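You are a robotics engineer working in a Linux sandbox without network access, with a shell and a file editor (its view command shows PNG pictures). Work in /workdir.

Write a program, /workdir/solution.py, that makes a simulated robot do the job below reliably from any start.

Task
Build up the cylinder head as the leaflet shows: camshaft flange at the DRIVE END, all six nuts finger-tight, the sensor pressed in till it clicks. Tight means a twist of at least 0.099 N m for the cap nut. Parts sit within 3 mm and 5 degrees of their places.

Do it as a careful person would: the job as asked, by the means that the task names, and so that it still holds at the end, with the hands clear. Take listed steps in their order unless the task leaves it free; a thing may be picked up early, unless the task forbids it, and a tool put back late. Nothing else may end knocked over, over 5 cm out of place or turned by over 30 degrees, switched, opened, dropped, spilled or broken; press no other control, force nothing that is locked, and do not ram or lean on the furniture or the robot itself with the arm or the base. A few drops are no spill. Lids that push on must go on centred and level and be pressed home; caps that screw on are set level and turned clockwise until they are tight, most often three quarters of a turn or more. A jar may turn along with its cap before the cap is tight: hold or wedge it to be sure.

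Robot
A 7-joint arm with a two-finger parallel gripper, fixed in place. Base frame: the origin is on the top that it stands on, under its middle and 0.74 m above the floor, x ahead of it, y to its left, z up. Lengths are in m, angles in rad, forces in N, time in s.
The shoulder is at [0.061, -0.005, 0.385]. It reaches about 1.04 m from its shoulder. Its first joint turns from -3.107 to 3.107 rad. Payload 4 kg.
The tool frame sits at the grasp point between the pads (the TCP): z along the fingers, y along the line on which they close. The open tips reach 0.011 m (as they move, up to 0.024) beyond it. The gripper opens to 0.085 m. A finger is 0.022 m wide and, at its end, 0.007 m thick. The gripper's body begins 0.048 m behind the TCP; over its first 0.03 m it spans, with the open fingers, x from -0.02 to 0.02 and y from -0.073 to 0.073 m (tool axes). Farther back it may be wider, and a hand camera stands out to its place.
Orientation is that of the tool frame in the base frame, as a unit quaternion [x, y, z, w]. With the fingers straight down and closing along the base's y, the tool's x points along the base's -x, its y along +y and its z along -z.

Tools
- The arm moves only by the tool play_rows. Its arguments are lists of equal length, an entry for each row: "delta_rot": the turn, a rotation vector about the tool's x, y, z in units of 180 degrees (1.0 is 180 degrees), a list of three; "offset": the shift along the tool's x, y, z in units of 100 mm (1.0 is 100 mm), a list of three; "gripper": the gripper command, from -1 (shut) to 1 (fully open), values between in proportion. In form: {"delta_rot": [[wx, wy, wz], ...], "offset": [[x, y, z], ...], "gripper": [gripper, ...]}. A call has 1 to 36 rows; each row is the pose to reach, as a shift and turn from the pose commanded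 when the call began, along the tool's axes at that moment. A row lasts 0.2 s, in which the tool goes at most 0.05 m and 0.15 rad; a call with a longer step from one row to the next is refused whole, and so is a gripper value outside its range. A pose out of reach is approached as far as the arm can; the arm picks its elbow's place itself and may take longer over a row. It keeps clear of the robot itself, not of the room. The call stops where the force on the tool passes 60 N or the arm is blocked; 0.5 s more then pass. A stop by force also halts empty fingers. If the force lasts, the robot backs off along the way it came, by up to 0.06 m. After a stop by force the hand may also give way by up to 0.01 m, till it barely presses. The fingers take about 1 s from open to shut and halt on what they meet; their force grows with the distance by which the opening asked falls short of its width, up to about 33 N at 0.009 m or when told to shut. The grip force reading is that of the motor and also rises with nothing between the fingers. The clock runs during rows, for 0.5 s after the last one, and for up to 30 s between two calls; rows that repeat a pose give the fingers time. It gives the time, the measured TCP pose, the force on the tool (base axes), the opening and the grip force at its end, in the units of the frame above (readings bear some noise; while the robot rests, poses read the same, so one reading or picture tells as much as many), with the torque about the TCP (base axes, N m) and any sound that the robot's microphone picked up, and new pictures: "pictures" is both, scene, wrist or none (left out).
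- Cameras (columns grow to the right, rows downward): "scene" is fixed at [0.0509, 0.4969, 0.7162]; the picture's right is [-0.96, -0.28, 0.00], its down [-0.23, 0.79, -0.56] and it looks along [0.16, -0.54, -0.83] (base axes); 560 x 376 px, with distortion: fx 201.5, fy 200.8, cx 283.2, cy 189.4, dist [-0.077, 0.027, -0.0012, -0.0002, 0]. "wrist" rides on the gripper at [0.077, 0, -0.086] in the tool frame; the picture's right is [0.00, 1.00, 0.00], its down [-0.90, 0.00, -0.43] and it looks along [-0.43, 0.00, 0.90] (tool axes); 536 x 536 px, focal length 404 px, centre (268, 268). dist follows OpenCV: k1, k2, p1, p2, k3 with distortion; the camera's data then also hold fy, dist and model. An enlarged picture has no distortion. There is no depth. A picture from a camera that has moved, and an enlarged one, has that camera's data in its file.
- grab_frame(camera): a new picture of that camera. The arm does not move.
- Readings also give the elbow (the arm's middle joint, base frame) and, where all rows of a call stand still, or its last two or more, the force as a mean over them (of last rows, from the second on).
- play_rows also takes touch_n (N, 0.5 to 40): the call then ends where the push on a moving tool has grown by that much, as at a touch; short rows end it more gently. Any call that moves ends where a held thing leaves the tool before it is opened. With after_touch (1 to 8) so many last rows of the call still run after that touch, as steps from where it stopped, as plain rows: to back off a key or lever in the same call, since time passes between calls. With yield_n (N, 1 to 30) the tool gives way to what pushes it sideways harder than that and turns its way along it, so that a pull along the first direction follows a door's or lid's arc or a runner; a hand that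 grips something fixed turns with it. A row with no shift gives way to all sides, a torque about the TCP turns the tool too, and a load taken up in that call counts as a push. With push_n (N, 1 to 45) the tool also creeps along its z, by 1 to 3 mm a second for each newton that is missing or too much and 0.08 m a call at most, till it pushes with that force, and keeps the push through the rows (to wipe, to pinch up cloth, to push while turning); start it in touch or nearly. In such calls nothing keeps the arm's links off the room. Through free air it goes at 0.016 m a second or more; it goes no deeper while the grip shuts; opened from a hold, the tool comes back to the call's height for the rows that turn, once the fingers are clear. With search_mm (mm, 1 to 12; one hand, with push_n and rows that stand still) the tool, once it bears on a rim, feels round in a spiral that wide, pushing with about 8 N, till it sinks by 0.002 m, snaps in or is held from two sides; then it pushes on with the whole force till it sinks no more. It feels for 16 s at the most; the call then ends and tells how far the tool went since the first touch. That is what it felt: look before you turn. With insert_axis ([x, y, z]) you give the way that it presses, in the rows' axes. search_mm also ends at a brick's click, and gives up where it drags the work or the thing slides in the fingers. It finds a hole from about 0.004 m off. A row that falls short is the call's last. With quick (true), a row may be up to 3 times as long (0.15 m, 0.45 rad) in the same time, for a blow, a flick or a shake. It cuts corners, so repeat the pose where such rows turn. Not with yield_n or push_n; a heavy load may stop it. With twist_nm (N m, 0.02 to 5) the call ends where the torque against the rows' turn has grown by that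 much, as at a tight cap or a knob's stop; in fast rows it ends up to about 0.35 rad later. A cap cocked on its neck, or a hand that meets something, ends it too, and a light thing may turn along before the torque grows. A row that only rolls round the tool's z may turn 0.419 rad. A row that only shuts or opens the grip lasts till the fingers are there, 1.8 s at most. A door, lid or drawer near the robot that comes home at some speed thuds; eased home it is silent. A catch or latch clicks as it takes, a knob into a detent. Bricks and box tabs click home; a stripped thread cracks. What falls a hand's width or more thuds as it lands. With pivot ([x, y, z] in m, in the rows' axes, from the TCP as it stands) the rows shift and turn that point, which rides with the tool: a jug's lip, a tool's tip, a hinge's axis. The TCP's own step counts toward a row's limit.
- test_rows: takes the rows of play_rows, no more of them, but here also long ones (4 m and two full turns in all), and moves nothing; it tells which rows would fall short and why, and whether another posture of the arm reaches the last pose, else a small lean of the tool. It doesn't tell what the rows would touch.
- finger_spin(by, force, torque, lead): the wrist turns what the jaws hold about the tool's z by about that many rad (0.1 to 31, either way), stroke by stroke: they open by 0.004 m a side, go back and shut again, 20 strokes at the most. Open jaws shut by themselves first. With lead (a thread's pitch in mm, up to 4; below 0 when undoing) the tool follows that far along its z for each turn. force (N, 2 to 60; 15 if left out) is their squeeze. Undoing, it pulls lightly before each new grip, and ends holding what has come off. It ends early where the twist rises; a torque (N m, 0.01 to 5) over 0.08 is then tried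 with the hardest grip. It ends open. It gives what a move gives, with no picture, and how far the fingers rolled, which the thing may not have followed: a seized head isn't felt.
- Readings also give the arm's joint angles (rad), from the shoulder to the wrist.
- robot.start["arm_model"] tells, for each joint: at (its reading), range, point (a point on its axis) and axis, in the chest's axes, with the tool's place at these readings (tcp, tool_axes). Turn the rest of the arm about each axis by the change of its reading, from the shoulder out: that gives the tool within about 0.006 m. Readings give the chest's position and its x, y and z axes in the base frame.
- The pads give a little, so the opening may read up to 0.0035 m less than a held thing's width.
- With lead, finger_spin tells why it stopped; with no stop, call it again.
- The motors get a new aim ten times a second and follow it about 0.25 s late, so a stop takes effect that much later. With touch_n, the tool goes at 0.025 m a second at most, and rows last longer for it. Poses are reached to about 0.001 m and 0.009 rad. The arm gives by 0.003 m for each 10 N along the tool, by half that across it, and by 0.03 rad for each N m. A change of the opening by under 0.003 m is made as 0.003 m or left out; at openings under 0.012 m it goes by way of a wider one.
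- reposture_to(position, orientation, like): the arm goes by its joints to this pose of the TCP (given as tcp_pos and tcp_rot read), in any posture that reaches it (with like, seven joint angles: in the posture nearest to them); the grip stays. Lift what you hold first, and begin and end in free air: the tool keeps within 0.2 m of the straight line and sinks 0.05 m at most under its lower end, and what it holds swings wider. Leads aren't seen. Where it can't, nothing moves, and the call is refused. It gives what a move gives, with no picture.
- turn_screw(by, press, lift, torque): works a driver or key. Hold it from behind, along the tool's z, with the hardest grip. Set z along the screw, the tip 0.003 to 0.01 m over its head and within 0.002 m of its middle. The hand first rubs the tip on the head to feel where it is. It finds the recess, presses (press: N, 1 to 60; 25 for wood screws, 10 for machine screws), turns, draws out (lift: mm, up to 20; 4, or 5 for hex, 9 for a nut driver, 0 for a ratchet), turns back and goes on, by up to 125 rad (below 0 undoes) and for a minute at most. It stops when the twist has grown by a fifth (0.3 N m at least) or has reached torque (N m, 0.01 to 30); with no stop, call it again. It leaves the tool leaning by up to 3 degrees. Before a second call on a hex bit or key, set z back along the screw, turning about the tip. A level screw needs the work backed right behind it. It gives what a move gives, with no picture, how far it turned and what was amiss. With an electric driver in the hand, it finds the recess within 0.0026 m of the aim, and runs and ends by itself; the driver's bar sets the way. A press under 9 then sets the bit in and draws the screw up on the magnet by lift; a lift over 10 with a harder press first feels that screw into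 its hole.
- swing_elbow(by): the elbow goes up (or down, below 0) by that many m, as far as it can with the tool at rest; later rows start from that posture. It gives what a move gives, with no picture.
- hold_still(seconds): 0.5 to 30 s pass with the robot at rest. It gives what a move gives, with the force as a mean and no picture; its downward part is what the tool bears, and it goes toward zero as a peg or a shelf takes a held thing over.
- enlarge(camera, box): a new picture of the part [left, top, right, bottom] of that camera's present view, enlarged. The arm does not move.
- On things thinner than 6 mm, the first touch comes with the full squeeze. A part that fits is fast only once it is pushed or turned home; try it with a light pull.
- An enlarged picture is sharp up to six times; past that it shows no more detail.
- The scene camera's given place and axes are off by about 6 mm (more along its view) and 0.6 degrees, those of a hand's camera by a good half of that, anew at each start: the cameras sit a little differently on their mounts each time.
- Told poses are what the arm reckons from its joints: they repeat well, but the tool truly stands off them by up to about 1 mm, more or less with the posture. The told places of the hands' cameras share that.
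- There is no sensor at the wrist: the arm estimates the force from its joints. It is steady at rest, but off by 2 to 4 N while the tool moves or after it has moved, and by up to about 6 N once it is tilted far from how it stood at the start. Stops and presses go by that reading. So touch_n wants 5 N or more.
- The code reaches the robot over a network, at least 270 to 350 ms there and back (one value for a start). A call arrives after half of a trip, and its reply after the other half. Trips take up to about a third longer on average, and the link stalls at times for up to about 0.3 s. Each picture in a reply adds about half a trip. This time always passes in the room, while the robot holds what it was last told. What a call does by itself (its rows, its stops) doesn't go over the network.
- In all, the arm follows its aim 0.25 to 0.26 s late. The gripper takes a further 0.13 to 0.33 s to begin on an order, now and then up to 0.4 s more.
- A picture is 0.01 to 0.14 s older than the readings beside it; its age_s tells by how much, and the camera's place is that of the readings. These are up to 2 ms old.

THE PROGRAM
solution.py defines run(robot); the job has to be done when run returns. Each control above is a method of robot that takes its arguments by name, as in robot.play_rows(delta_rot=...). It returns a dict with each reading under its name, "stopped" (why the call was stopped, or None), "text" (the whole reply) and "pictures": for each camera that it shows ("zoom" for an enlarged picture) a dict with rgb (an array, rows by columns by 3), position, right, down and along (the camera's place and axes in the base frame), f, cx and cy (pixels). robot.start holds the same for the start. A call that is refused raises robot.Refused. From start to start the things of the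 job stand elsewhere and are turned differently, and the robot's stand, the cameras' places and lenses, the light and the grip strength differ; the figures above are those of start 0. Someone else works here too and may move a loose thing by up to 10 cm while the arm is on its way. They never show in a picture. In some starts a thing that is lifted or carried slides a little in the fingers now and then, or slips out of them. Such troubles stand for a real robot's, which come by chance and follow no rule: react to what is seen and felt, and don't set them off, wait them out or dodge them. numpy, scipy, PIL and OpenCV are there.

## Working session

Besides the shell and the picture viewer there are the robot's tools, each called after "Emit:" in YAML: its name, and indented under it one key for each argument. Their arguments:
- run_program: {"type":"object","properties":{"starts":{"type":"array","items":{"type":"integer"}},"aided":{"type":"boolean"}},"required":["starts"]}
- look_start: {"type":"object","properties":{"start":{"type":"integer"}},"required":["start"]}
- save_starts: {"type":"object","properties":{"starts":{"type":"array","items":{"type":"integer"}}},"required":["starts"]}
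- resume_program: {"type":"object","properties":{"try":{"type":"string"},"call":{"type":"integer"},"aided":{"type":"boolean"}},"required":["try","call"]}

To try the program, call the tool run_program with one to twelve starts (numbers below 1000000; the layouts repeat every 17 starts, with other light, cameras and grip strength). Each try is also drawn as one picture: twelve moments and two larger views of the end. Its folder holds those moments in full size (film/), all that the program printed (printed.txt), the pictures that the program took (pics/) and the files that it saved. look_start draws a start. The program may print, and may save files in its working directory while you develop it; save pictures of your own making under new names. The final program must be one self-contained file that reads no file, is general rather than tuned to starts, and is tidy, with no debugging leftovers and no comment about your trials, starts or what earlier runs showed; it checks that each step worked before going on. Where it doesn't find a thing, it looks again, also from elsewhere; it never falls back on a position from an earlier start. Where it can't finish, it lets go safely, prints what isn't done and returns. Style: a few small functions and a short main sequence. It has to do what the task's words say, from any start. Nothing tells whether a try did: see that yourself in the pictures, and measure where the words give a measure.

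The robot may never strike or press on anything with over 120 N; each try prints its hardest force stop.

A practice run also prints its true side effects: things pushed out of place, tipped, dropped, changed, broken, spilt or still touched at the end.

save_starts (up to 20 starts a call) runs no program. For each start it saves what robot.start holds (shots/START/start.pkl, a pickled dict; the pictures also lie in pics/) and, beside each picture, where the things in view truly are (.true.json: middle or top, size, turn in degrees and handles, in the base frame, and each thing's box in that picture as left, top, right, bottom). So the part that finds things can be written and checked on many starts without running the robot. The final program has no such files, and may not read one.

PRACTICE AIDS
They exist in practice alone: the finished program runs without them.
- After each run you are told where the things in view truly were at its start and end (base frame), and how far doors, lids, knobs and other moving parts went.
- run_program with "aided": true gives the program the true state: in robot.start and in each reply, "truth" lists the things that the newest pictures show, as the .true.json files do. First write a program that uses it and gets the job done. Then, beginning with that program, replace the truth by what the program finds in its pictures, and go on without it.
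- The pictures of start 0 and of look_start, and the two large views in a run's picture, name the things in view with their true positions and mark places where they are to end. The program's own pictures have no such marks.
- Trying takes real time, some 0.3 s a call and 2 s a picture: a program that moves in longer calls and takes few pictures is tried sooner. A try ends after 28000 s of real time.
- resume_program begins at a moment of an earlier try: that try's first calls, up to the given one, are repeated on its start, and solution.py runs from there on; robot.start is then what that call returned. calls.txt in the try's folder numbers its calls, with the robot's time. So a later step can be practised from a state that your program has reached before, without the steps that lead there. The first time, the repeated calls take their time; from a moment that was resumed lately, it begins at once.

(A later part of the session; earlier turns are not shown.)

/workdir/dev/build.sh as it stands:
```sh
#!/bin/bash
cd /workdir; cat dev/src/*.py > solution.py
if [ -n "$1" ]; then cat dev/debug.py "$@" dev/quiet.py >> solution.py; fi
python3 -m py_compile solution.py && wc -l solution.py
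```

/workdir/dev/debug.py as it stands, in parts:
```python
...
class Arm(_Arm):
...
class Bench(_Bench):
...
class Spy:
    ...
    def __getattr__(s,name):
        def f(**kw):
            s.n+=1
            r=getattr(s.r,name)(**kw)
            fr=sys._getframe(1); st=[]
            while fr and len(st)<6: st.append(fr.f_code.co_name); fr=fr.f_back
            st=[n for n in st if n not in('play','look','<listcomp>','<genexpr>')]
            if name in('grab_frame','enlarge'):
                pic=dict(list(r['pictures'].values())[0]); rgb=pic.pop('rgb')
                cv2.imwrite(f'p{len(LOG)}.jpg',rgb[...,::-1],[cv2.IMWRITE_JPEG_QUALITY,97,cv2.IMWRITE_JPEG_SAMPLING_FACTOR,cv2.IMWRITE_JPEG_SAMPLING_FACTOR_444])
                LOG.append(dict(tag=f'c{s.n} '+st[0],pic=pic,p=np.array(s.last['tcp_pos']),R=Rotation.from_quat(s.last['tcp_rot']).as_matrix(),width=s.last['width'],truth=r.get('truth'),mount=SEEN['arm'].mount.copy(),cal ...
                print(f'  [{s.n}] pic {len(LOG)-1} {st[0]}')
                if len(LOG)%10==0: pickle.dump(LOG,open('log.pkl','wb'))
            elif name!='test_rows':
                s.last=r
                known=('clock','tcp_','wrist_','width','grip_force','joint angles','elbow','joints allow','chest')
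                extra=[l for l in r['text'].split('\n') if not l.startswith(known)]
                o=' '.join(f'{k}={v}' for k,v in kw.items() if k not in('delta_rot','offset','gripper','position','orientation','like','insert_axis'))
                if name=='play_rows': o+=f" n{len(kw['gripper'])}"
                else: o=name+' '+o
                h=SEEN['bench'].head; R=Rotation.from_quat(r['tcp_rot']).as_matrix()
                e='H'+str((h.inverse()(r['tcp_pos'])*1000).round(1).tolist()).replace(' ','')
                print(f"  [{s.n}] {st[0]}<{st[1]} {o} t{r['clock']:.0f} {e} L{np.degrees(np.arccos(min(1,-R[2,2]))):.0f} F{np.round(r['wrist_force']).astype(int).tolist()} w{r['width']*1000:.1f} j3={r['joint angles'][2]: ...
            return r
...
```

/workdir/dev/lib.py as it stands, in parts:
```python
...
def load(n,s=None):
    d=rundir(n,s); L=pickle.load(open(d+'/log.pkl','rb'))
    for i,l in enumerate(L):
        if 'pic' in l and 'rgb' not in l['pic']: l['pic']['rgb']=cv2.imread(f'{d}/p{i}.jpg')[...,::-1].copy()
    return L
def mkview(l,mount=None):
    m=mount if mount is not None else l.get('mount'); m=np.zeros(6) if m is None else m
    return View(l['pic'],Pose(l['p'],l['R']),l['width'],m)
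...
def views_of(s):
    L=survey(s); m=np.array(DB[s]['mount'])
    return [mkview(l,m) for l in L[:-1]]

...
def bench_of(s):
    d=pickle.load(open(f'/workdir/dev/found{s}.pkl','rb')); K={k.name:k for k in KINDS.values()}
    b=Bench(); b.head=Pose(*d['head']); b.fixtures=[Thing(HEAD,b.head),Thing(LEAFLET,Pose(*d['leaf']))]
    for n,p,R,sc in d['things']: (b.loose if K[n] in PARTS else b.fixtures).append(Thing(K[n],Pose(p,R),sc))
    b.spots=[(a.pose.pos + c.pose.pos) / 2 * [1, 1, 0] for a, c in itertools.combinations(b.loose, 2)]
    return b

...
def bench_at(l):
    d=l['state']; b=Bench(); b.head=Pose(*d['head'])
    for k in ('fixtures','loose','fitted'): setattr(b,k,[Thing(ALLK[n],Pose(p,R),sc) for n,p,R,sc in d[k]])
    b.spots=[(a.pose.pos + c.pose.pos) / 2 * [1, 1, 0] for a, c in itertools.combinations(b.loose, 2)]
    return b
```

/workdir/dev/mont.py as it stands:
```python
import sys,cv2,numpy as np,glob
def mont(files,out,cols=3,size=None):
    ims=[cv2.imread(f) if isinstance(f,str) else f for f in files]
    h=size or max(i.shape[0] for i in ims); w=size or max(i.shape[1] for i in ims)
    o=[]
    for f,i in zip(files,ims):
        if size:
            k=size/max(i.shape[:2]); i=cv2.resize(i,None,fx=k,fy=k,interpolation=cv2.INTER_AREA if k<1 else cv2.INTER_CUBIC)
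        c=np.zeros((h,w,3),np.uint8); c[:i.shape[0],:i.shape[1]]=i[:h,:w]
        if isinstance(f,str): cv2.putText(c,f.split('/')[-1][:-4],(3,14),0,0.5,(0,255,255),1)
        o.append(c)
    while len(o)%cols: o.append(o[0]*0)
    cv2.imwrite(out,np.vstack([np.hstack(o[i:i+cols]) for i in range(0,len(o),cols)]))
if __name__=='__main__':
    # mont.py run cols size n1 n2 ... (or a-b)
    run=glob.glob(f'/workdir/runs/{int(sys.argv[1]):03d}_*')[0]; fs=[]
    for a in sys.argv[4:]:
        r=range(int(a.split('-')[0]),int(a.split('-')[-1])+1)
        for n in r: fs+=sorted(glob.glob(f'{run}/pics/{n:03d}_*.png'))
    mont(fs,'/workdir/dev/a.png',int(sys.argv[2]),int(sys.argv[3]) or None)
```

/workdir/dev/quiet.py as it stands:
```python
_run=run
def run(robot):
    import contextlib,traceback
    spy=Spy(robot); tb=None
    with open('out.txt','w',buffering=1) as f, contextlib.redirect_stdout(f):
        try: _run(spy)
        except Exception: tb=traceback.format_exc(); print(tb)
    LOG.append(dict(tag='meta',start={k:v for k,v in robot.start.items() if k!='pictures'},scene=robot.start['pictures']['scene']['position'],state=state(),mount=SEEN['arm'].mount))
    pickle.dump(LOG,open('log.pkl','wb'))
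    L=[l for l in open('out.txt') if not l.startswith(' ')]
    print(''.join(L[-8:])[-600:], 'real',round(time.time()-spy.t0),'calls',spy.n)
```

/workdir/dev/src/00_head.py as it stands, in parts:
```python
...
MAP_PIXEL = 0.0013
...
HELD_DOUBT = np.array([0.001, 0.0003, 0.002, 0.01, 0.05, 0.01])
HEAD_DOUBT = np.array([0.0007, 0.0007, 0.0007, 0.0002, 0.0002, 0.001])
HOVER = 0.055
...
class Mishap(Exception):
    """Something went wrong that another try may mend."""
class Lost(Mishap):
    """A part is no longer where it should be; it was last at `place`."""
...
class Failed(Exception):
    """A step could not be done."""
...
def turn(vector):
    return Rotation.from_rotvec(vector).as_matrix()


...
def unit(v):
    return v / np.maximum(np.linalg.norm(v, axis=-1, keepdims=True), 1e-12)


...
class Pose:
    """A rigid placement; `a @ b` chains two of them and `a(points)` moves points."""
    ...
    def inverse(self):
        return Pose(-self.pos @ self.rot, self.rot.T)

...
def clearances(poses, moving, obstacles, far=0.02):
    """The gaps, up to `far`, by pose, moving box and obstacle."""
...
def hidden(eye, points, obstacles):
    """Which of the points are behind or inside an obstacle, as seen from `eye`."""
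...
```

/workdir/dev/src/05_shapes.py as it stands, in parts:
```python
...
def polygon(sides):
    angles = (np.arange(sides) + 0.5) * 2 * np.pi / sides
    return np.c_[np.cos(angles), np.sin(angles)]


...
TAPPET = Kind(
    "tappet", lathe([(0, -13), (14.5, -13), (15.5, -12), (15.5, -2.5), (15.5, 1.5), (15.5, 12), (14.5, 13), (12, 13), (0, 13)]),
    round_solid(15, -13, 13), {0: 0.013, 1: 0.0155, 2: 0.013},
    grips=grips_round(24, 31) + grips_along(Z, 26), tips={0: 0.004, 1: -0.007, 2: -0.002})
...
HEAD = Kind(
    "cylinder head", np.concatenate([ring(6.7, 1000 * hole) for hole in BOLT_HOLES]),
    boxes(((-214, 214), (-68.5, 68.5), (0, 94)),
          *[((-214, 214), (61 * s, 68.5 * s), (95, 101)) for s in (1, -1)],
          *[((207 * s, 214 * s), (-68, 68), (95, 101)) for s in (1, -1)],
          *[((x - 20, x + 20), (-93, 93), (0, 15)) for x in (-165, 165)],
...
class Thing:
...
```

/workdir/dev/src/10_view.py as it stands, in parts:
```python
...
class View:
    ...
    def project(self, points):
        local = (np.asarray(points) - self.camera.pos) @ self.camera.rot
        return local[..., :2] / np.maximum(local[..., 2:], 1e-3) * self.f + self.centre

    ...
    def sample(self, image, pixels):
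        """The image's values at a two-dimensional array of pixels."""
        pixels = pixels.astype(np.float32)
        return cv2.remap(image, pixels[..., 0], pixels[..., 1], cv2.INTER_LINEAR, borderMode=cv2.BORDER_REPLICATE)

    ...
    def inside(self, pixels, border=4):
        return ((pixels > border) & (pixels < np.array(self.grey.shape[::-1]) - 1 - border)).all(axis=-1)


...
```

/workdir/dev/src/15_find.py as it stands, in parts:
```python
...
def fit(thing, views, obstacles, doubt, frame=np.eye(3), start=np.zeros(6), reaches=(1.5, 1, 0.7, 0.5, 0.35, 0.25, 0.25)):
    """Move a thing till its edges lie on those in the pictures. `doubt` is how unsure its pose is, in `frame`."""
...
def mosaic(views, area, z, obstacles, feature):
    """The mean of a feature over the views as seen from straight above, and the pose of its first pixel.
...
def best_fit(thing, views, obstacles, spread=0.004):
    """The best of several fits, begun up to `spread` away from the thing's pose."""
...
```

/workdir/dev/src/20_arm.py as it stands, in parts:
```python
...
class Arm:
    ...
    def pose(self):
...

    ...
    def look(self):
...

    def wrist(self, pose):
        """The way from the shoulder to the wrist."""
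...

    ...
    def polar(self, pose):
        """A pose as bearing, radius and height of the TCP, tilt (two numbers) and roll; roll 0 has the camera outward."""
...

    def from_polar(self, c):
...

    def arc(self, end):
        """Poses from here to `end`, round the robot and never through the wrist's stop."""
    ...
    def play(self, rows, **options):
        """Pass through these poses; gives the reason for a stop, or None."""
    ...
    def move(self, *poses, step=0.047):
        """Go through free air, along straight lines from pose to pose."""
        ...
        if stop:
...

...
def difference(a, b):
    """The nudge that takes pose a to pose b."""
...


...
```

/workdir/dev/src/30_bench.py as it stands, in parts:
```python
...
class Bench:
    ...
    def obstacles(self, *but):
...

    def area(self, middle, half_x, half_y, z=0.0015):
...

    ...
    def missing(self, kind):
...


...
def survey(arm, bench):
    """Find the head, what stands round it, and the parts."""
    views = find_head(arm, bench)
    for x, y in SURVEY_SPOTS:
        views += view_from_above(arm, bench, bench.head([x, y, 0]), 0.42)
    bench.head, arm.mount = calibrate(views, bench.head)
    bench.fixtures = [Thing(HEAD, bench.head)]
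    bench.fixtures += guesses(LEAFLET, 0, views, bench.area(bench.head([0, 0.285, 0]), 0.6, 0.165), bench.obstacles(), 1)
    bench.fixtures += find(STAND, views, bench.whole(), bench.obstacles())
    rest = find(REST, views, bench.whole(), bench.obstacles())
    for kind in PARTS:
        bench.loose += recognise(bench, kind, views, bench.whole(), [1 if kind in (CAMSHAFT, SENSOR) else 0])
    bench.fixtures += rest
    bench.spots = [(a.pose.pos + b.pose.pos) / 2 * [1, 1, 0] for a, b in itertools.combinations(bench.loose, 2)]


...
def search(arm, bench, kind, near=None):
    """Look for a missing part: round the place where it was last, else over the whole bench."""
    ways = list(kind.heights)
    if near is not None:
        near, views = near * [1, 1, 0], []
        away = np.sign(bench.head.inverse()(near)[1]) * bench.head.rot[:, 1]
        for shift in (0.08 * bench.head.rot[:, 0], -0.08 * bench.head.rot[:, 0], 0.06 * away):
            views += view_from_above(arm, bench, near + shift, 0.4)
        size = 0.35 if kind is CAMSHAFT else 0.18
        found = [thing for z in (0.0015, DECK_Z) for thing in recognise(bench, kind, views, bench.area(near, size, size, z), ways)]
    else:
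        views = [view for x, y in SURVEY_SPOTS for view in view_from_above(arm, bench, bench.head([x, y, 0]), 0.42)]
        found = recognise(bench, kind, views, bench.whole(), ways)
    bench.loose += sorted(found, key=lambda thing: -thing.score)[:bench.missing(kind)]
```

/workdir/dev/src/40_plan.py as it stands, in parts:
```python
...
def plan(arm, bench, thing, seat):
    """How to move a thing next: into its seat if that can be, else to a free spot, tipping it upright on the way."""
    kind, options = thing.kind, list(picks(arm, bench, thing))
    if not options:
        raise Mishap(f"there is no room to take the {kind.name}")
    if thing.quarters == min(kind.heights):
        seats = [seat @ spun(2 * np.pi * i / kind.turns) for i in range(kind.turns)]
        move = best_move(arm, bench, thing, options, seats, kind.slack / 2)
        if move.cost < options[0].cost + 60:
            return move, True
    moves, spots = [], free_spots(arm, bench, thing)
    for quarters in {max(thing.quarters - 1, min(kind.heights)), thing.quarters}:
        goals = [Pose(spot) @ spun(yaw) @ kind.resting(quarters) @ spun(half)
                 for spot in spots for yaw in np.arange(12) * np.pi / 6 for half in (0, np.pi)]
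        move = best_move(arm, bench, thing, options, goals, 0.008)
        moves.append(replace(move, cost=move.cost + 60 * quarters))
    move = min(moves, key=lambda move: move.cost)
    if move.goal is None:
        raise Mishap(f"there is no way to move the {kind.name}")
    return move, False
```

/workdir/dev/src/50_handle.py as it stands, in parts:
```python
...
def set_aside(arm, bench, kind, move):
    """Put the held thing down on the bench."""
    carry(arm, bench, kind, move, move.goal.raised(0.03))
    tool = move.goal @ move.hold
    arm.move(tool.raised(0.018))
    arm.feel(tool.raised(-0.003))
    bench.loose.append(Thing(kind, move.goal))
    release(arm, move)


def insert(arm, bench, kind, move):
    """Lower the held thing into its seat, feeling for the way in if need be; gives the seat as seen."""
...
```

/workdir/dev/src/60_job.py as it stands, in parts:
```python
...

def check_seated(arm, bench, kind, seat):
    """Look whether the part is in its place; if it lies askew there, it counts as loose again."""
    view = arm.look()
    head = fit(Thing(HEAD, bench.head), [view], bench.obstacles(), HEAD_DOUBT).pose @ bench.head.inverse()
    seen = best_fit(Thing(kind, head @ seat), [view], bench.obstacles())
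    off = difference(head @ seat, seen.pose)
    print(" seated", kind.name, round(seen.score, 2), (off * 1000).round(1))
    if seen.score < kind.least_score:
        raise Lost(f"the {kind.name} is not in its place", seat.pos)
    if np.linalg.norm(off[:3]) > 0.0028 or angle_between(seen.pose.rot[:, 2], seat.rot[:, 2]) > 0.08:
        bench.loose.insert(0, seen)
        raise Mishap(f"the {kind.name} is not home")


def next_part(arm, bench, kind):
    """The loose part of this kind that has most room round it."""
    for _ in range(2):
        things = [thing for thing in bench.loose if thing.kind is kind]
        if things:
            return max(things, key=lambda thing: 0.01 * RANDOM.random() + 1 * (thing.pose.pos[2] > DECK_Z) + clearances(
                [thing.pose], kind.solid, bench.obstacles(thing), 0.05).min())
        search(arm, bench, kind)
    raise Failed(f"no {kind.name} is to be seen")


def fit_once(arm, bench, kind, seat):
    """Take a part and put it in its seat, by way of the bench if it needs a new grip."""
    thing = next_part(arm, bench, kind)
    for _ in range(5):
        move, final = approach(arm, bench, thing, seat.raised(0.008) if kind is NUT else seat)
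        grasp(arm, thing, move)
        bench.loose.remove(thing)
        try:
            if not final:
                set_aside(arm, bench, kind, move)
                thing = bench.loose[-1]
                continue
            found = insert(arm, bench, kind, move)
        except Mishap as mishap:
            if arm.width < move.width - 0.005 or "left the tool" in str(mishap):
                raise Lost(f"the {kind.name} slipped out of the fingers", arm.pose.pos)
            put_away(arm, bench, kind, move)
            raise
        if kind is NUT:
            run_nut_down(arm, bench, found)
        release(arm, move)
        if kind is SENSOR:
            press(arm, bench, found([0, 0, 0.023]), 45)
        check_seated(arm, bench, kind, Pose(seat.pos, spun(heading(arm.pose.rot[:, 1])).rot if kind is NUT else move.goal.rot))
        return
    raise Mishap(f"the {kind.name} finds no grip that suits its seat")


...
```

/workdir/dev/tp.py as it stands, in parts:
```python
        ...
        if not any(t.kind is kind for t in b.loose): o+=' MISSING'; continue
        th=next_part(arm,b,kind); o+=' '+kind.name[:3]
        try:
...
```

View /workdir/dev/a.png

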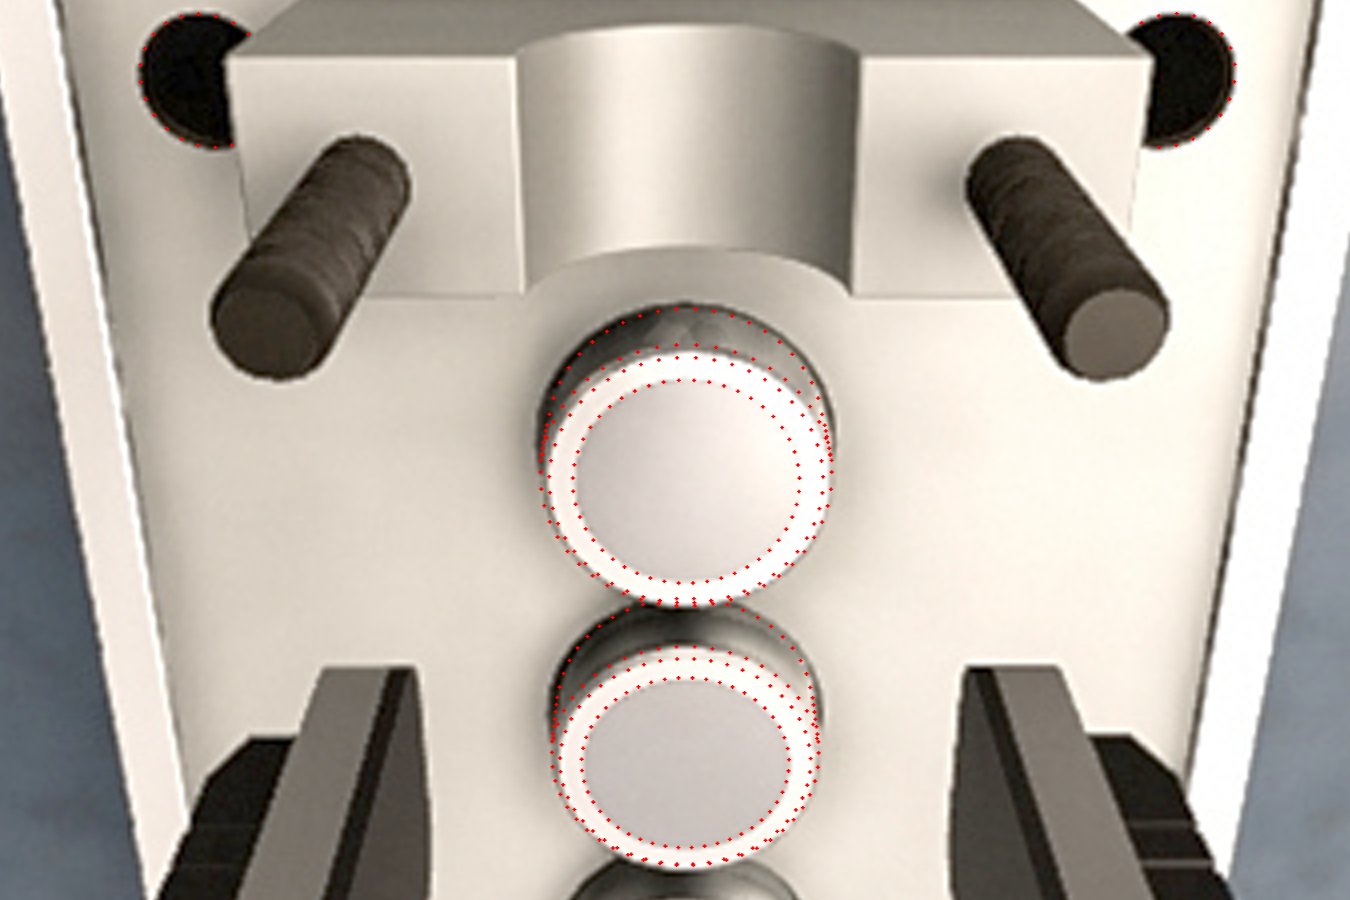

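```bash
cd /workdir && cat > dev/ed.py <<'EOF'
def sub(f,a,b,n=1):
    import glob
    p=glob.glob(f'/workdir/dev/src/{f}*')[0]; s=open(p).read(); assert s.count(a)>=1,(f,a); assert n==0 or s.count(a)==1,('many',f,a); open(p,'w').write(s.replace(a,b))
def fn(f,name,text):
    """replace a top-level function (or append it)"""
    import glob,re
    p=glob.glob(f'/workdir/dev/src/{f}*')[0]; s=open(p).read()
    m=re.search(r'^def '+name+r'\(.*?(?=^\S|\Z)',s,re.S|re.M)
    t=text.strip('\n')+'\n\n\n' if text.strip() else ''
    if m:
        m=re.search(r'^def '+name+r'\(.*?(?=^(?:def |class |@|# --|[A-Z_]+ =)|\Z)',s,re.S|re.M); s=s[:m.start()]+t+s[m.end():]
    else: s=s.rstrip('\n')+'\n\n\n'+t
    open(p,'w').write(s)
EOF
python3 - <<'EOF'
import sys; sys.path.insert(0,'/workdir/dev')
from ed import *
sub('00','HEAD_DOUBT =','SEATED_DOUBT = np.array([0.0002, 0.0002, 0.003, 0.02, 0.02, 0.05])\nHEAD_DOUBT =')
sub('30','''    bench.spots = [(a.pose.pos + b.pose.pos) / 2 * [1, 1, 0] for a, b in itertools.combinations(bench.loose, 2)]
''','''    bench.loose.sort(key=lambda thing: -clearances([thing.pose], thing.kind.solid, bench.obstacles(thing), 0.05).min())
    bench.spots = flat_spots(bench, views)


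def flat_spots(bench, views):
    """Places on the bench round which no edge shows, such as that of a mat."""
    field, corner = mosaic(views, bench.area(bench.head.pos, 0.55, 0.18, 0), 0, bench.obstacles(), edge_field)
    edges = cv2.dilate(np.linalg.norm(cv2.blur(field, (7, 7)), axis=2), np.ones((41, 41)))[::15, ::15, None]
    return corner(np.argwhere(edges < np.quantile(edges, 0.4))[:, [1, 0, 2]] * 15 * MAP_PIXEL)
''')
sub('30','bench.loose += sorted(found, key=lambda thing: -thing.score)[:bench.missing(kind)]','bench.loose[:0] = sorted(found, key=lambda thing: -thing.score)[:bench.missing(kind)]')
sub('50','bench.loose.append(Thing(kind, move.goal))','bench.loose.insert(0, Thing(kind, move.goal))')
sub('60','thing = bench.loose[-1]','thing = bench.loose[0]')
sub('40','''    if not options:
''','''    if not options:
        bench.loose.append(bench.loose.pop(bench.loose.index(thing)))
''')
fn('60','next_part','''
def next_part(arm, bench, kind):
    for _ in range(3):
        for thing in bench.loose:
            if thing.kind is kind:
                return thing
        search(arm, bench, kind)
    raise Failed(f"no {kind.name} is to be seen")
''')
fn('60','check_seated','''
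def check_seated(arm, bench, kind, seat):
    """Look whether the part is in its place; if it lies askew there, it counts as loose again."""
    view = arm.look()
    seat = fit(Thing(HEAD, bench.head), [view], bench.obstacles(), HEAD_DOUBT).pose @ bench.head.inverse() @ seat
    seen = fit(Thing(kind, seat), [view], bench.obstacles(), SEATED_DOUBT)
    askew = best_fit(seen, [view], bench.obstacles())
    print(" seated", kind.name, round(seen.score, 2), (difference(seat, seen.pose) * 1000).round(1), round(askew.score, 2), (difference(seat, askew.pose) * 1000).round(1))
    if seen.score > 0.7 * max(kind.least_score, askew.score) and abs(seen.pose.pos[2] - seat.pos[2]) < 0.0018:
        return
    if askew.score < kind.least_score:
        raise Lost(f"the {kind.name} is not in its place", seat.pos)
    bench.loose.insert(0, askew)
    raise Mishap(f"the {kind.name} is not home")
''')
EOF
cat > dev/skip.py <<'EOF'
_steps=steps
def steps():
    S=list(_steps())
    return [S[i] for i in (4,8,9,10,11,12,15,18)]
EOF
sed -i 's/^    b.spots=\[(a.pose.pos + c.pose.pos).*/    b.spots=b.head(np.array([[x,y,0] for x in np.arange(-0.55,0.55,0.04) for y in np.arange(-0.18,0.18,0.04)]))/' dev/lib.py
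dev/build.sh dev/skip.py
```

```text
1327 solution.py
```

Emit:
run_program:
  starts: [3]

```text
start 3: the program ran to its end; ended at 179 s after 80 calls; force stops 0; side effects: none; picture: runs/023_start3/film.png
truly, at the start (base frame, m): bucket tappet middle [0.554, -0.235, 0.013], turned -45.0 degrees; bucket tappet middle [0.403, -0.119, 0.016], turned 8.0 degrees; bucket tappet middle [0.228, -0.09, 0.013], turned 43.0 degrees; bucket tappet middle [0.273, -0.354, 0.013], turned -27.0 degrees; bucket tappet middle [0.418, -0.191, 0.016], turned -12.0 degrees; bucket tappet middle [0.547, -0.119, 0.013], turned 39.0 degrees; bucket tappet middle [0.393, -0.247, 0.016], turned -26.0 degrees; bucket tappet middle [0.461, -0.346, 0.013], turned -126.0 degrees; camshaft middle [0.519, 0.188, 0.034], turned 91.0 degrees; bearing cap middle [0.16, 0.58, 0.011], turned -20.0 degrees; bearing cap middle [0.466, 0.487, 0.014], turned 33.0 degrees; bearing cap middle [0.398, 0.402, 0.013], turned -62.0 degrees; cap nut middle [0.355, 0.619, 0.006], turned -173.0 degrees; camshaft sensor middle [0.303, -0.207, 0.014], turned 115.0 degrees
truly, at the end (base frame, m): bucket tappet middle [0.554, -0.235, 0.013], turned -45.0 degrees; bucket tappet middle [0.403, -0.119, 0.016], turned 8.0 degrees; bucket tappet middle [0.228, -0.09, 0.013], turned 43.0 degrees; bucket tappet middle [0.21, -0.392, 0.013], turned 50.0 degrees; bucket tappet middle [0.418, -0.191, 0.016], turned -12.0 degrees; bucket tappet middle [0.547, -0.119, 0.013], turned 39.0 degrees; bucket tappet middle [0.393, -0.247, 0.016], turned -26.0 degrees; bucket tappet middle [0.461, -0.346, 0.013], turned -126.0 degrees; camshaft middle [0.519, 0.188, 0.034], turned 91.0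 degrees; bearing cap middle [0.16, 0.58, 0.011], turned -20.0 degrees; bearing cap middle [0.466, 0.487, 0.014], turned 33.0 degrees; bearing cap middle [0.398, 0.402, 0.013], turned -62.0 degrees; cap nut middle [0.355, 0.619, 0.006], turned -173.0 degrees; camshaft sensor middle [0.303, -0.207, 0.014], turned 115.0 degrees; sensor stand middle [0.342, -0.127, 0.012], turned 90.0 degrees
; trying again
the tappet is not where it was; trying again
out of reach; trying again
stopped in row 10: the arm was blocked (upper arm on something outside); the commanded pose is now the measured one; trying again
stopped in row 11: the arm was blocked (upper arm on something outside); the commanded pose is now the measured one; trying again
the tappet is not where it was; trying again
Stopped: stopped in row 12: the arm was blocked (upper arm on something outside); the commanded pose is now the measured one. Not fitted: {'tappet': 1, 'camshaft': 1, 'bearing cap': 3, 'nut': 2, 'sensor': 1}
 real 143 calls 80
```

```bash
cd /workdir && sed -n '28,200p' runs/023*/out.txt | grep -v ' pic ' | cut -c1-210 | head -50
```

```text
  [29] move<travel  n31 t80 H[-514.7,54.9,95.8] L0 F[2,-1,0] w47.3 j3=0.4 j7=0.2 
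  [31] move<grasp  n1 t82 H[-515.5,52.5,81.8] L0 F[2,0,-1] w47.3 j3=0.4 j7=0.3 
  [32] feel<grasp touch_n=8 n4 t85 H[-515.4,53.1,41.4] L0 F[0,-1,0] w47.3 j3=0.3 j7=0.3 
  [33] grip<grasp  n1 t87 H[-515.4,53.0,41.8] L0 F[0,-1,0] w0.0 j3=0.3 j7=0.3 mean force: [-0.06, -1.08, 0.52]
  [34] grip<grasp  n1 t89 H[-515.4,53.0,41.8] L0 F[0,-1,1] w46.8 j3=0.3 j7=0.3 mean force: [-0.11, -1.07, 0.5]
the fingers did not close well on the tappet; trying again
  [35] fit_part<run  n2 t90 H[-515.0,52.9,97.0] L0 F[1,-1,-1] w46.8 j3=0.4 j7=0.2 
  [36] move<travel  n6 t92 H[-515.7,51.7,96.8] L0 F[1,-2,0] w46.8 j3=0.5 j7=0.1 mean force: [0.43, -1.26, -0.47]
the tappet is not where it was; trying again
  [38] fit_part<run  n2 t95 H[-514.2,51.7,152.4] L0 F[1,1,0] w46.8 j3=0.6 j7=-0.0 
  [39] move<travel  n8 t98 H[-403.5,59.8,289.1] L26 F[0,-1,0] w85.3 j3=1.1 j7=-1.4 mean force: [-0.46, -0.56, -0.09]
  [40] raise_elbow<view_from_above swing_elbow by=0.2 t99 H[-403.6,59.9,289.1] L26 F[-1,-1,0] w85.3 j3=1.1 j7=-1.4 out of reach, approached as far as the arm can: row 1
  [42] move<travel  n9 t103 H[-566.0,65.7,288.8] L26 F[1,0,0] w85.3 j3=0.3 j7=0.3 mean force: [1.18, -0.44, 0.08]
  [44] move<travel  n7 t106 H[-484.6,124.2,289.5] L26 F[1,-1,0] w85.3 j3=0.4 j7=0.1 mean force: [0.97, -0.25, -0.09]
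  [46] move<travel  n12 t116 H[-570.8,108.2,126.6] L59 F[2,1,1] w47.3 j3=-0.8 j7=0.3 out of reach, approached as far as the arm can: row 10 (row 10: joint 4, 6 at its end (1 is at the shoulder); short by 0.008 
out of reach; trying again
  [47] fit_part<run  n2 t117 H[-572.7,106.2,135.2] L59 F[2,1,-1] w47.3 j3=-0.8 j7=0.3 out of reach, approached as far as the arm can: row 1 (row 1: joint 4, 6 at its end (1 is at the shoulder); short by 0.019 m
  [48] move<travel  n15 t121 H[-587.5,114.5,90.4] L30 F[0,0,0] w47.3 j3=-1.3 j7=2.2 
  [50] move<grasp  n1 t123 H[-586.9,112.9,74.7] L30 F[-1,0,1] w47.3 j3=-1.3 j7=2.2 
  [51] feel<grasp touch_n=8 n4 t126 H[-587.9,113.2,35.3] L30 F[0,0,2] w47.3 j3=-1.2 j7=2.2 
  [52] grip<grasp  n1 t128 H[-588.2,113.4,35.7] L30 F[1,0,2] w30.4 j3=-1.2 j7=2.2 mean force: [0.63, -0.3, 1.78]
  [53] move<travel  n19 t131 H[-569.2,122.2,89.5] L23 F[0,0,0] w30.4 j3=-1.4 j7=2.5 the upper arm leant on something, up to 36 N | stops so far: 1 | stopped in row 10: the arm was blocked (upper arm on somethin
  [54] move<travel  n8 t134 H[-533.3,123.0,63.4] L23 F[0,-1,0] w30.4 j3=-1.4 j7=3.0 stops so far: 1
 held tappet 0.41 [ 0.3 -0.2  0.2  0.2 -4.2 -0.1]
  [56] move<set_aside  n1 t136 H[-532.4,123.8,50.9] L23 F[0,0,-1] w30.4 j3=-1.4 j7=3.0 stops so far: 1
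  [57] feel<set_aside touch_n=6 n3 t137 H[-533.1,123.6,39.6] L23 F[0,0,0] w30.4 j3=-1.4 j7=3.0 stops so far: 1 | stopped in row 3: the force on the tool changed by as much as was asked; the commanded pose now l
  [58] grip<release  n1 t139 H[-533.1,123.6,39.6] L23 F[0,0,0] w41.1 j3=-1.4 j7=3.0 mean force: [0.07, -0.04, -0.18] | stops so far: 1
  [59] move<release  n2 t140 H[-533.4,123.5,95.2] L23 F[0,0,0] w41.1 j3=-1.5 j7=2.9 stops so far: 1
stopped in row 10: the arm was blocked (upper arm on something outside); the commanded pose is now the measured one; trying again
  [60] fit_part<run  n2 t141 H[-533.5,124.1,149.7] L23 F[-1,-1,0] w41.1 j3=-1.5 j7=2.9 stops so far: 1
  [61] move<travel  n7 t144 H[-533.3,119.6,90.2] L17 F[1,0,-1] w47.3 j3=-1.4 j7=3.0 stops so far: 1
  [63] move<travel  n8 t148 H[-533.8,91.6,92.3] L30 F[0,0,-1] w47.3 j3=-1.2 j7=2.6 mean force: [0.34, -0.56, -0.53] | stops so far: 1
  [65] move<grasp  n1 t150 H[-534.5,91.9,76.6] L30 F[-1,-1,0] w47.3 j3=-1.2 j7=2.6 stops so far: 1
  [66] feel<grasp touch_n=8 n4 t152 H[-534.8,91.5,36.9] L30 F[0,0,-1] w47.3 j3=-1.2 j7=2.7 stops so far: 1
  [67] grip<grasp  n1 t154 H[-534.7,91.4,36.9] L30 F[0,0,-1] w30.7 j3=-1.2 j7=2.7 mean force: [0.28, -0.36, -0.95] | stops so far: 1
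  [68] move<travel  n17 t158 H[-535.0,101.4,89.2] L22 F[0,0,0] w30.7 j3=-1.4 j7=2.6 the upper arm leant on something, up to 149 N | hardest press of base, trunk or arm so far: 148 N | stops so far: 2 | stopped 
  [69] move<travel  n8 t160 H[-519.7,141.0,63.6] L21 F[0,0,-1] w30.7 j3=-1.3 j7=1.8 the upper arm leant on something, up to 13 N | hardest press of base, trunk or arm so far: 148 N | stops so far: 2
 held tappet 0.41 [-0.5 -0.4  1.8 -0.9  5.4  0.5]
  [71] move<set_aside  n1 t162 H[-519.8,140.9,53.4] L21 F[0,0,0] w30.7 j3=-1.3 j7=1.8 hardest press of base, trunk or arm so far: 148 N | stops so far: 2
  [72] feel<set_aside touch_n=6 n3 t164 H[-520.0,140.8,40.2] L21 F[1,-1,0] w30.7 j3=-1.3 j7=1.8 the upper arm leant on something, up to 11 N | hardest press of base, trunk or arm so far: 148 N | stops so far: 2
  [73] grip<release  n1 t165 H[-519.9,140.7,40.2] L21 F[1,-1,0] w41.1 j3=-1.3 j7=1.8 mean force: [0.97, -1.03, -0.26] | hardest press of base, trunk or arm so far: 148 N | stops so far: 2
  [74] move<release  n2 t166 H[-519.3,141.1,95.8] L21 F[2,1,-1] w41.1 j3=-1.4 j7=1.8 hardest press of base, trunk or arm so far: 148 N | stops so far: 2
stopped in row 11: the arm was blocked (upper arm on something outside); the commanded pose is now the measured one; trying again
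  [75] fit_part<run  n2 t168 H[-519.4,140.3,151.0] L21 F[0,-1,0] w41.1 j3=-1.6 j7=1.9 the upper arm leant on something, up to 8 N | hardest press of base, trunk or arm so far: 148 N | stops so far: 2
  [76] move<travel  n12 t172 H[-538.3,125.0,83.4] L40 F[-1,0,0] w47.3 j3=-1.1 j7=2.6 the upper arm leant on something, up to 7 N | hardest press of base, trunk or arm so far: 148 N | stops so far: 2
the tappet is not where it was; trying again
  [78] fit_part<run  n2 t174 H[-539.0,125.4,138.8] L40 F[-1,-1,-1] w47.3 j3=-1.2 j7=2.6 hardest press of base, trunk or arm so far: 148 N | stops so far: 2
  [79] move<travel  n14 t178 H[-458.3,152.8,275.7] L14 F[-1,-2,0] w85.3 j3=-1.9 j7=2.8 the upper arm leant on something, up to 25 N | hardest press of base, trunk or arm so far: 148 N | stops so far: 3 | stoppe
Stopped: stopped in row 12: the arm was blocked (upper arm on something outside); the commanded pose is now the measured one. Not fitted: {'tappet': 1, 'camshaft': 1, 'bearing cap': 3, 'nut': 2, 'sensor': 1}
  [80] run<run  n1 t179 H[-457.6,152.4,299.8] L14 F[1,0,0] w85.3 j3=-1.9 j7=2.9 hardest press of base, trunk or arm so far: 148 N | stops so far: 3
```

View /workdir/runs/023_start3/film.png

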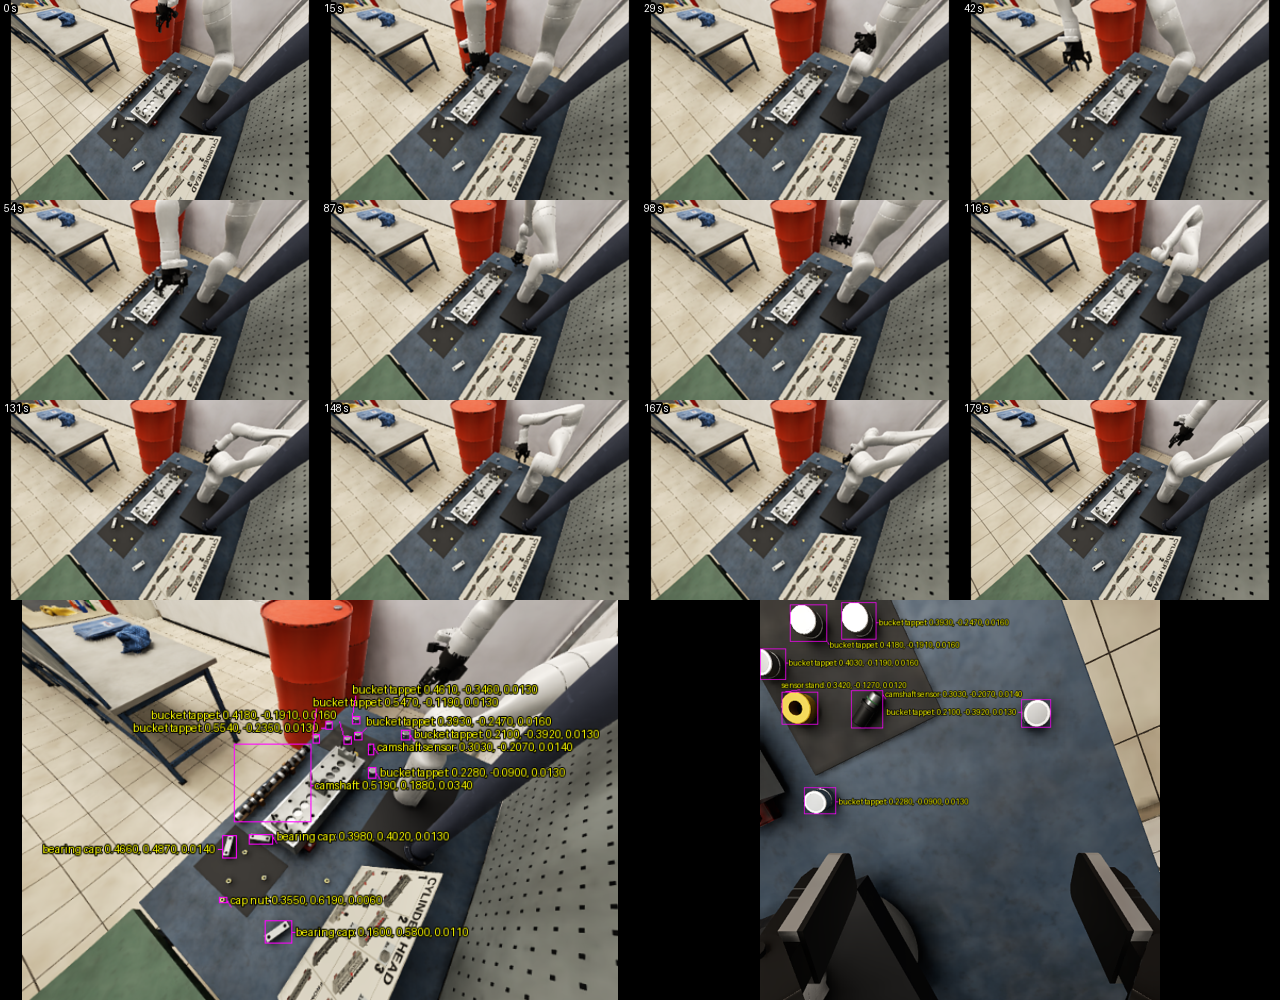

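```bash
cd /workdir && cat > dev/x2.py <<'EOF'
def run(robot):
    arm,bench=Arm(robot),Bench()
    def rep(t):
        r=arm.reply; w=arm.wrist(arm.pose); e=np.array(r['elbow'])-arm.shoulder
        print(' >>',t,'t',r['clock'],np.round(r['joint angles'],2).tolist(),'side',round(float(e@unit(np.cross(Z,w))),3),'ez',round(e[2],3),'roll',round(arm.polar(arm.pose)[5],2))
    def swing(by=0.2):
        arm.reply=robot.swing_elbow(by=by); arm.aim=arm.pose; rep(f'swing {by} '+' '.join(l for l in arm.reply['text'].split('\n') if 'reach' in l or 'went' in l))
    def roll(a,step,dz=0):
        n=int(np.ceil(abs(a)/step)); arm.play([arm.aim@Pose([0,0,dz*i/n],turn(Z*a*i/n)) for i in range(1,n+1)]); rep(f'roll {a} step {step} dz {dz}')
    rep('start'); swing()
    arm.move(*arm.arc(arm.from_polar([0.2,0.45,0.25,0,0,0]))); rep('arc'); swing(); swing()
    roll(2,0.41); roll(-2,0.41); roll(2,0.14); roll(-2,0.14); roll(2,0.41,0.001); roll(-2,0.41,-0.001)
    arm.move(*arm.arc(arm.from_polar([-0.8,0.45,0.25,0,0,0]))); rep('arc -0.8'); swing()
    arm.move(*arm.arc(arm.from_polar([0.5,0.27,0.22,0,0,0]))); rep('arc 0.5 r.27'); swing()
    roll(2,0.41); roll(-4,0.41); roll(2,0.41)
    arm.move(*arm.arc(arm.from_polar([0.3,0.45,0.25,0,0,1.5]))); rep('arc roll1.5'); swing(0.05); swing(); swing()
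    arm.move(*arm.arc(arm.from_polar([0.3,0.3,0.29,0,0.4,-1.4]))); rep('arc near'); swing(); swing(0.03)
EOF
dev/build.sh dev/x2.py
```

```text
1340 solution.py
```

Emit:
run_program:
  starts: [3]

```text
start 3: the program ran to its end; ended at 64 s after 24 calls; force stops 0; side effects: none; picture: runs/024_start3/film.png
truly, at the start (base frame, m): bucket tappet middle [0.554, -0.235, 0.013], turned -45.0 degrees; bucket tappet middle [0.403, -0.119, 0.016], turned 8.0 degrees; bucket tappet middle [0.228, -0.09, 0.013], turned 43.0 degrees; bucket tappet middle [0.273, -0.354, 0.013], turned -27.0 degrees; bucket tappet middle [0.418, -0.191, 0.016], turned -12.0 degrees; bucket tappet middle [0.547, -0.119, 0.013], turned 39.0 degrees; bucket tappet middle [0.393, -0.247, 0.016], turned -26.0 degrees; bucket tappet middle [0.461, -0.346, 0.013], turned -126.0 degrees; camshaft middle [0.519, 0.188, 0.034], turned 91.0 degrees; bearing cap middle [0.16, 0.58, 0.011], turned -20.0 degrees; bearing cap middle [0.466, 0.487, 0.014], turned 33.0 degrees; bearing cap middle [0.398, 0.402, 0.013], turned -62.0 degrees; cap nut middle [0.355, 0.619, 0.006], turned -173.0 degrees; camshaft sensor middle [0.303, -0.207, 0.014], turned 115.0 degrees
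truly, at the end (base frame, m): bucket tappet middle [0.554, -0.235, 0.013], turned -45.0 degrees; bucket tappet middle [0.228, -0.09, 0.013], turned 43.0 degrees; bucket tappet middle [0.273, -0.354, 0.013], turned -27.0 degrees; bucket tappet middle [0.418, -0.191, 0.016], turned -12.0 degrees; bucket tappet middle [0.547, -0.119, 0.013], turned 39.0 degrees; bucket tappet middle [0.393, -0.247, 0.016], turned -26.0 degrees; bucket tappet middle [0.461, -0.346, 0.013], turned -126.0 degrees; camshaft middle [0.519, 0.188, 0.034], turned 91.0 degrees; bearing cap middle [0.16, 0.58, 0.011], turned -20.0 degrees; bearing cap middle [0.466, 0.487, 0.014], turned 33.0 degrees; bearing cap middle [0.398, 0.402, 0.013], turned -62.0 degrees; cap nut middle [0.128, 0.381, 0.006], turned -72.0 degrees; cap nut middle [0.355, 0.619, 0.006], turned -173.0 degrees; camshaft sensor middle [0.303, -0.207, 0.014], turned 115.0 degrees; camshaft rest middle [0.519, 0.198, 0.019], turned 91.0 degrees
 real 33 calls 24
```

```bash
cd /workdir && grep '>>\|Error\|Refus' runs/024*/out.txt | cut -c1-250
```

```text
 >> start t 0.0 [0.13, 0.53, 0.8, 1.43, -0.38, 1.34, -2.46] side 0.094 ez 0.361 roll -2.79
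 >> swing 0.2 out of reach, approached as far as the arm can: row 1 t 1.8 [-0.14, 0.46, 0.34, 1.41, -0.16, 1.29, -2.65] side 0.035 ez 0.375 roll -2.79
 >> arc t 7.7 [-0.13, 0.56, -0.5, 1.72, 0.32, 0.94, -0.29] side -0.079 ez 0.359 roll 0.0
 >> swing 0.2 out of reach, approached as far as the arm can: row 1 t 9.2 [-0.03, 0.53, -0.34, 1.73, 0.22, 0.92, -0.2] side -0.055 ez 0.364 roll -0.0
 >> swing 0.2 out of reach, approached as far as the arm can: row 1 t 11.0 [0.21, 0.5, 0.02, 1.74, -0.0, 0.9, 0.01] side -0.004 ez 0.369 roll -0.0
 >> roll 2 step 0.41 dz 0 t 13.4 [0.99, 0.96, 1.49, 1.77, -0.98, 1.39, -1.11] side 0.238 ez 0.236 roll -2.0
 >> roll -2 step 0.41 dz 0 t 15.7 [0.21, 0.5, 0.02, 1.74, -0.02, 0.9, 0.02] side -0.003 ez 0.369 roll 0.01
 >> roll 2 step 0.14 dz 0 t 19.6 [0.57, 0.54, 0.55, 1.75, -0.34, 0.95, -1.69] side 0.072 ez 0.359 roll -2.0
 >> roll -2 step 0.14 dz 0 t 23.4 [0.21, 0.5, 0.01, 1.73, -0.0, 0.91, 0.01] side -0.004 ez 0.368 roll 0.0
 >> roll 2 step 0.41 dz 0.001 t 26.4 [0.98, 0.96, 1.48, 1.76, -0.98, 1.39, -1.1] side 0.238 ez 0.237 roll -2.0
 >> roll -2 step 0.41 dz -0.001 t 29.4 [0.22, 0.5, 0.03, 1.74, -0.02, 0.9, 0.02] side -0.002 ez 0.368 roll -0.0
 >> arc -0.8 t 33.2 [-0.57, 0.51, 0.33, 1.74, -0.2, 0.92, 0.19] side 0.041 ez 0.366 roll 0.0
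 >> swing 0.2 out of reach, approached as far as the arm can: row 1 t 34.4 [-0.58, 0.51, 0.33, 1.74, -0.2, 0.92, 0.2] side 0.041 ez 0.366 roll 0.0
 >> arc 0.5 r.27 t 38.4 [0.38, 0.25, -0.13, 2.32, 0.06, 0.57, -0.07] side -0.017 ez 0.408 roll -0.0
 >> swing 0.2 out of reach, approached as far as the arm can: row 1 t 39.5 [0.38, 0.25, -0.13, 2.32, 0.06, 0.57, -0.07] side -0.018 ez 0.408 roll -0.0
 >> roll 2 step 0.41 dz 0 t 41.9 [1.49, 0.53, 1.38, 2.35, -0.74, 0.83, -1.1] side 0.176 ez 0.36 roll -2.0
 >> roll -4 step 0.41 dz 0 t 46.3 [-0.47, 0.81, -1.51, 2.3, 0.98, 1.05, 0.86] side -0.253 ez 0.294 roll 2.0
 >> roll 2 step 0.41 dz 0 t 48.7 [0.39, 0.25, -0.12, 2.33, 0.05, 0.57, -0.06] side -0.017 ez 0.408 roll -0.0
 >> arc roll1.5 t 51.7 [0.02, 0.55, -0.42, 1.72, 0.26, 0.94, 1.26] side -0.067 ez 0.361 roll 1.5
 >> swing 0.05 out of reach, approached as far as the arm can: row 1 t 53.3 [0.18, 0.51, -0.17, 1.73, 0.11, 0.92, 1.4] side -0.03 ez 0.367 roll 1.5
 >> swing 0.2 out of reach, approached as far as the arm can: row 1 t 54.5 [0.18, 0.51, -0.18, 1.73, 0.11, 0.92, 1.4] side -0.03 ez 0.367 roll 1.5
 >> swing 0.2 out of reach, approached as far as the arm can: row 1 t 55.6 [0.18, 0.51, -0.18, 1.73, 0.11, 0.92, 1.4] side -0.03 ez 0.367 roll 1.49
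 >> arc near t 60.9 [0.69, 0.44, 0.54, 1.83, -0.17, 1.32, -1.17] side 0.063 ez 0.378 roll -1.4
 >> swing 0.2 out of reach, approached as far as the arm can: row 1 t 62.5 [0.51, 0.42, 0.29, 1.83, -0.09, 1.31, -1.28] side 0.031 ez 0.383 roll -1.39
 >> swing 0.03 out of reach, approached as far as the arm can: row 1 t 63.7 [0.52, 0.42, 0.3, 1.83, -0.09, 1.3, -1.28] side 0.031 ez 0.383 roll -1.39
```

```bash
cd /workdir
cat > dev/t3.py <<'EOF'
exec(open('/workdir/dev/lib.py').read())
def disc(v,t):
    c=np.c_[polygon(24),np.zeros(24)]
    P=t.pose.pos+0.013*Z+np.array([c*0.0105,c*0.0135]); px=v.project(P)
    if not v.inside(px).all() or hidden(v.camera.pos,P[1],v.fingers).any(): return None
    g=v.sample(v.rgb.min(axis=2).astype(np.float32),px)
    return np.median(g[1]-g[0]),np.median(g[0])
for s in (0,3,6,9,12,15):
    b=bench_of(s); V=views_of(s); o=[]
    for t in b.loose:
        if t.kind is TAPPET:
            r=[disc(v,t) for v in V if not hidden(v.camera.pos,t.pose.pos[None],b.fixtures[0].solid)[0]]
            o.append(' '.join(f'{x[0]:.0f}/{x[1]:.0f}' for x in r if x))
    print(s,' | '.join(o[:5]))
for n in (22,23):
  L=load(n)
  o=[]
  for l in L[:-1]:
    if 'look_at' in l['tag']:
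        b=bench_at(l); v=mkview(l); t=min(b.loose,key=lambda t:np.linalg.norm(t.pose.pos-l['p'])); t=best_fit(t,[v],b.obstacles(t)); x=disc(v,t)
        if x: o.append(f'{x[0]:.0f}/{x[1]:.0f}(q{t.quarters},{t.score:.2f})')
  print(n,' '.join(o))
EOF
python3 dev/t3.py
```

```text
0 -0/254 44/164 | 51/146 0/239 47/200 | 1/242 72/143 | 1/237 13/226 61/161 | 47/128 3/238 2/239 65/156
3 0/254 30/224 78/129 | -0/255 50/202 | 65/154 0/254 72/172 | 1/254 | -0/255 1/254
6 56/136 49/147 38/142 46/150 45/180 52/132 | 49/138 46/144 36/141 46/148 -0/243 37/190 | 52/159 1/221 -1/255 50/155 | 51/148 41/166 39/147 46/153 -1/244 4/243 | 37/174 34/136 -2/255 42/188
9 75/138 42/208 49/170 60/157 | 75/132 61/181 34/214 73/138 68/96 | 76/106 71/126 71/118 76/105 13/222 65/128 | 52/83 43/71 67/108 37/188 44/126 54/71 51/79 | 59/181 16/231 9/226 47/195
12 44/132 45/180 59/143 | 37/142 50/149 42/137 7/239 35/200 61/139 | 1/238 | 46/140 46/129 1/245 54/157 | 37/197
15 2/243 | 7/248 0/254 60/178 23/230 | 72/141 3/246 44/201 | 50/101 16/232 65/140 | 9/240 36/211
22 64/162(q0,0.64) 61/165(q0,0.63) 50/201(q0,0.59) 71/172(q0,0.63) 70/149(q0,0.62) 68/157(q0,0.65) 64/175(q0,0.62) 62/190(q0,0.59) 1/181(q0,0.35) 60/161(q0,0.63) 66/169(q0,0.64) -0/172(q0,0.33) 59/156(q0,0.65) 66/161(q0,0.61) 64/164(q0,0.64)
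23 42/206(q0,0.58) 1/96(q0,0.04) 34/219(q2,0.51) 0/84(q2,0.11) 63/123(q2,0.48) -0/85(q1,0.19)
```

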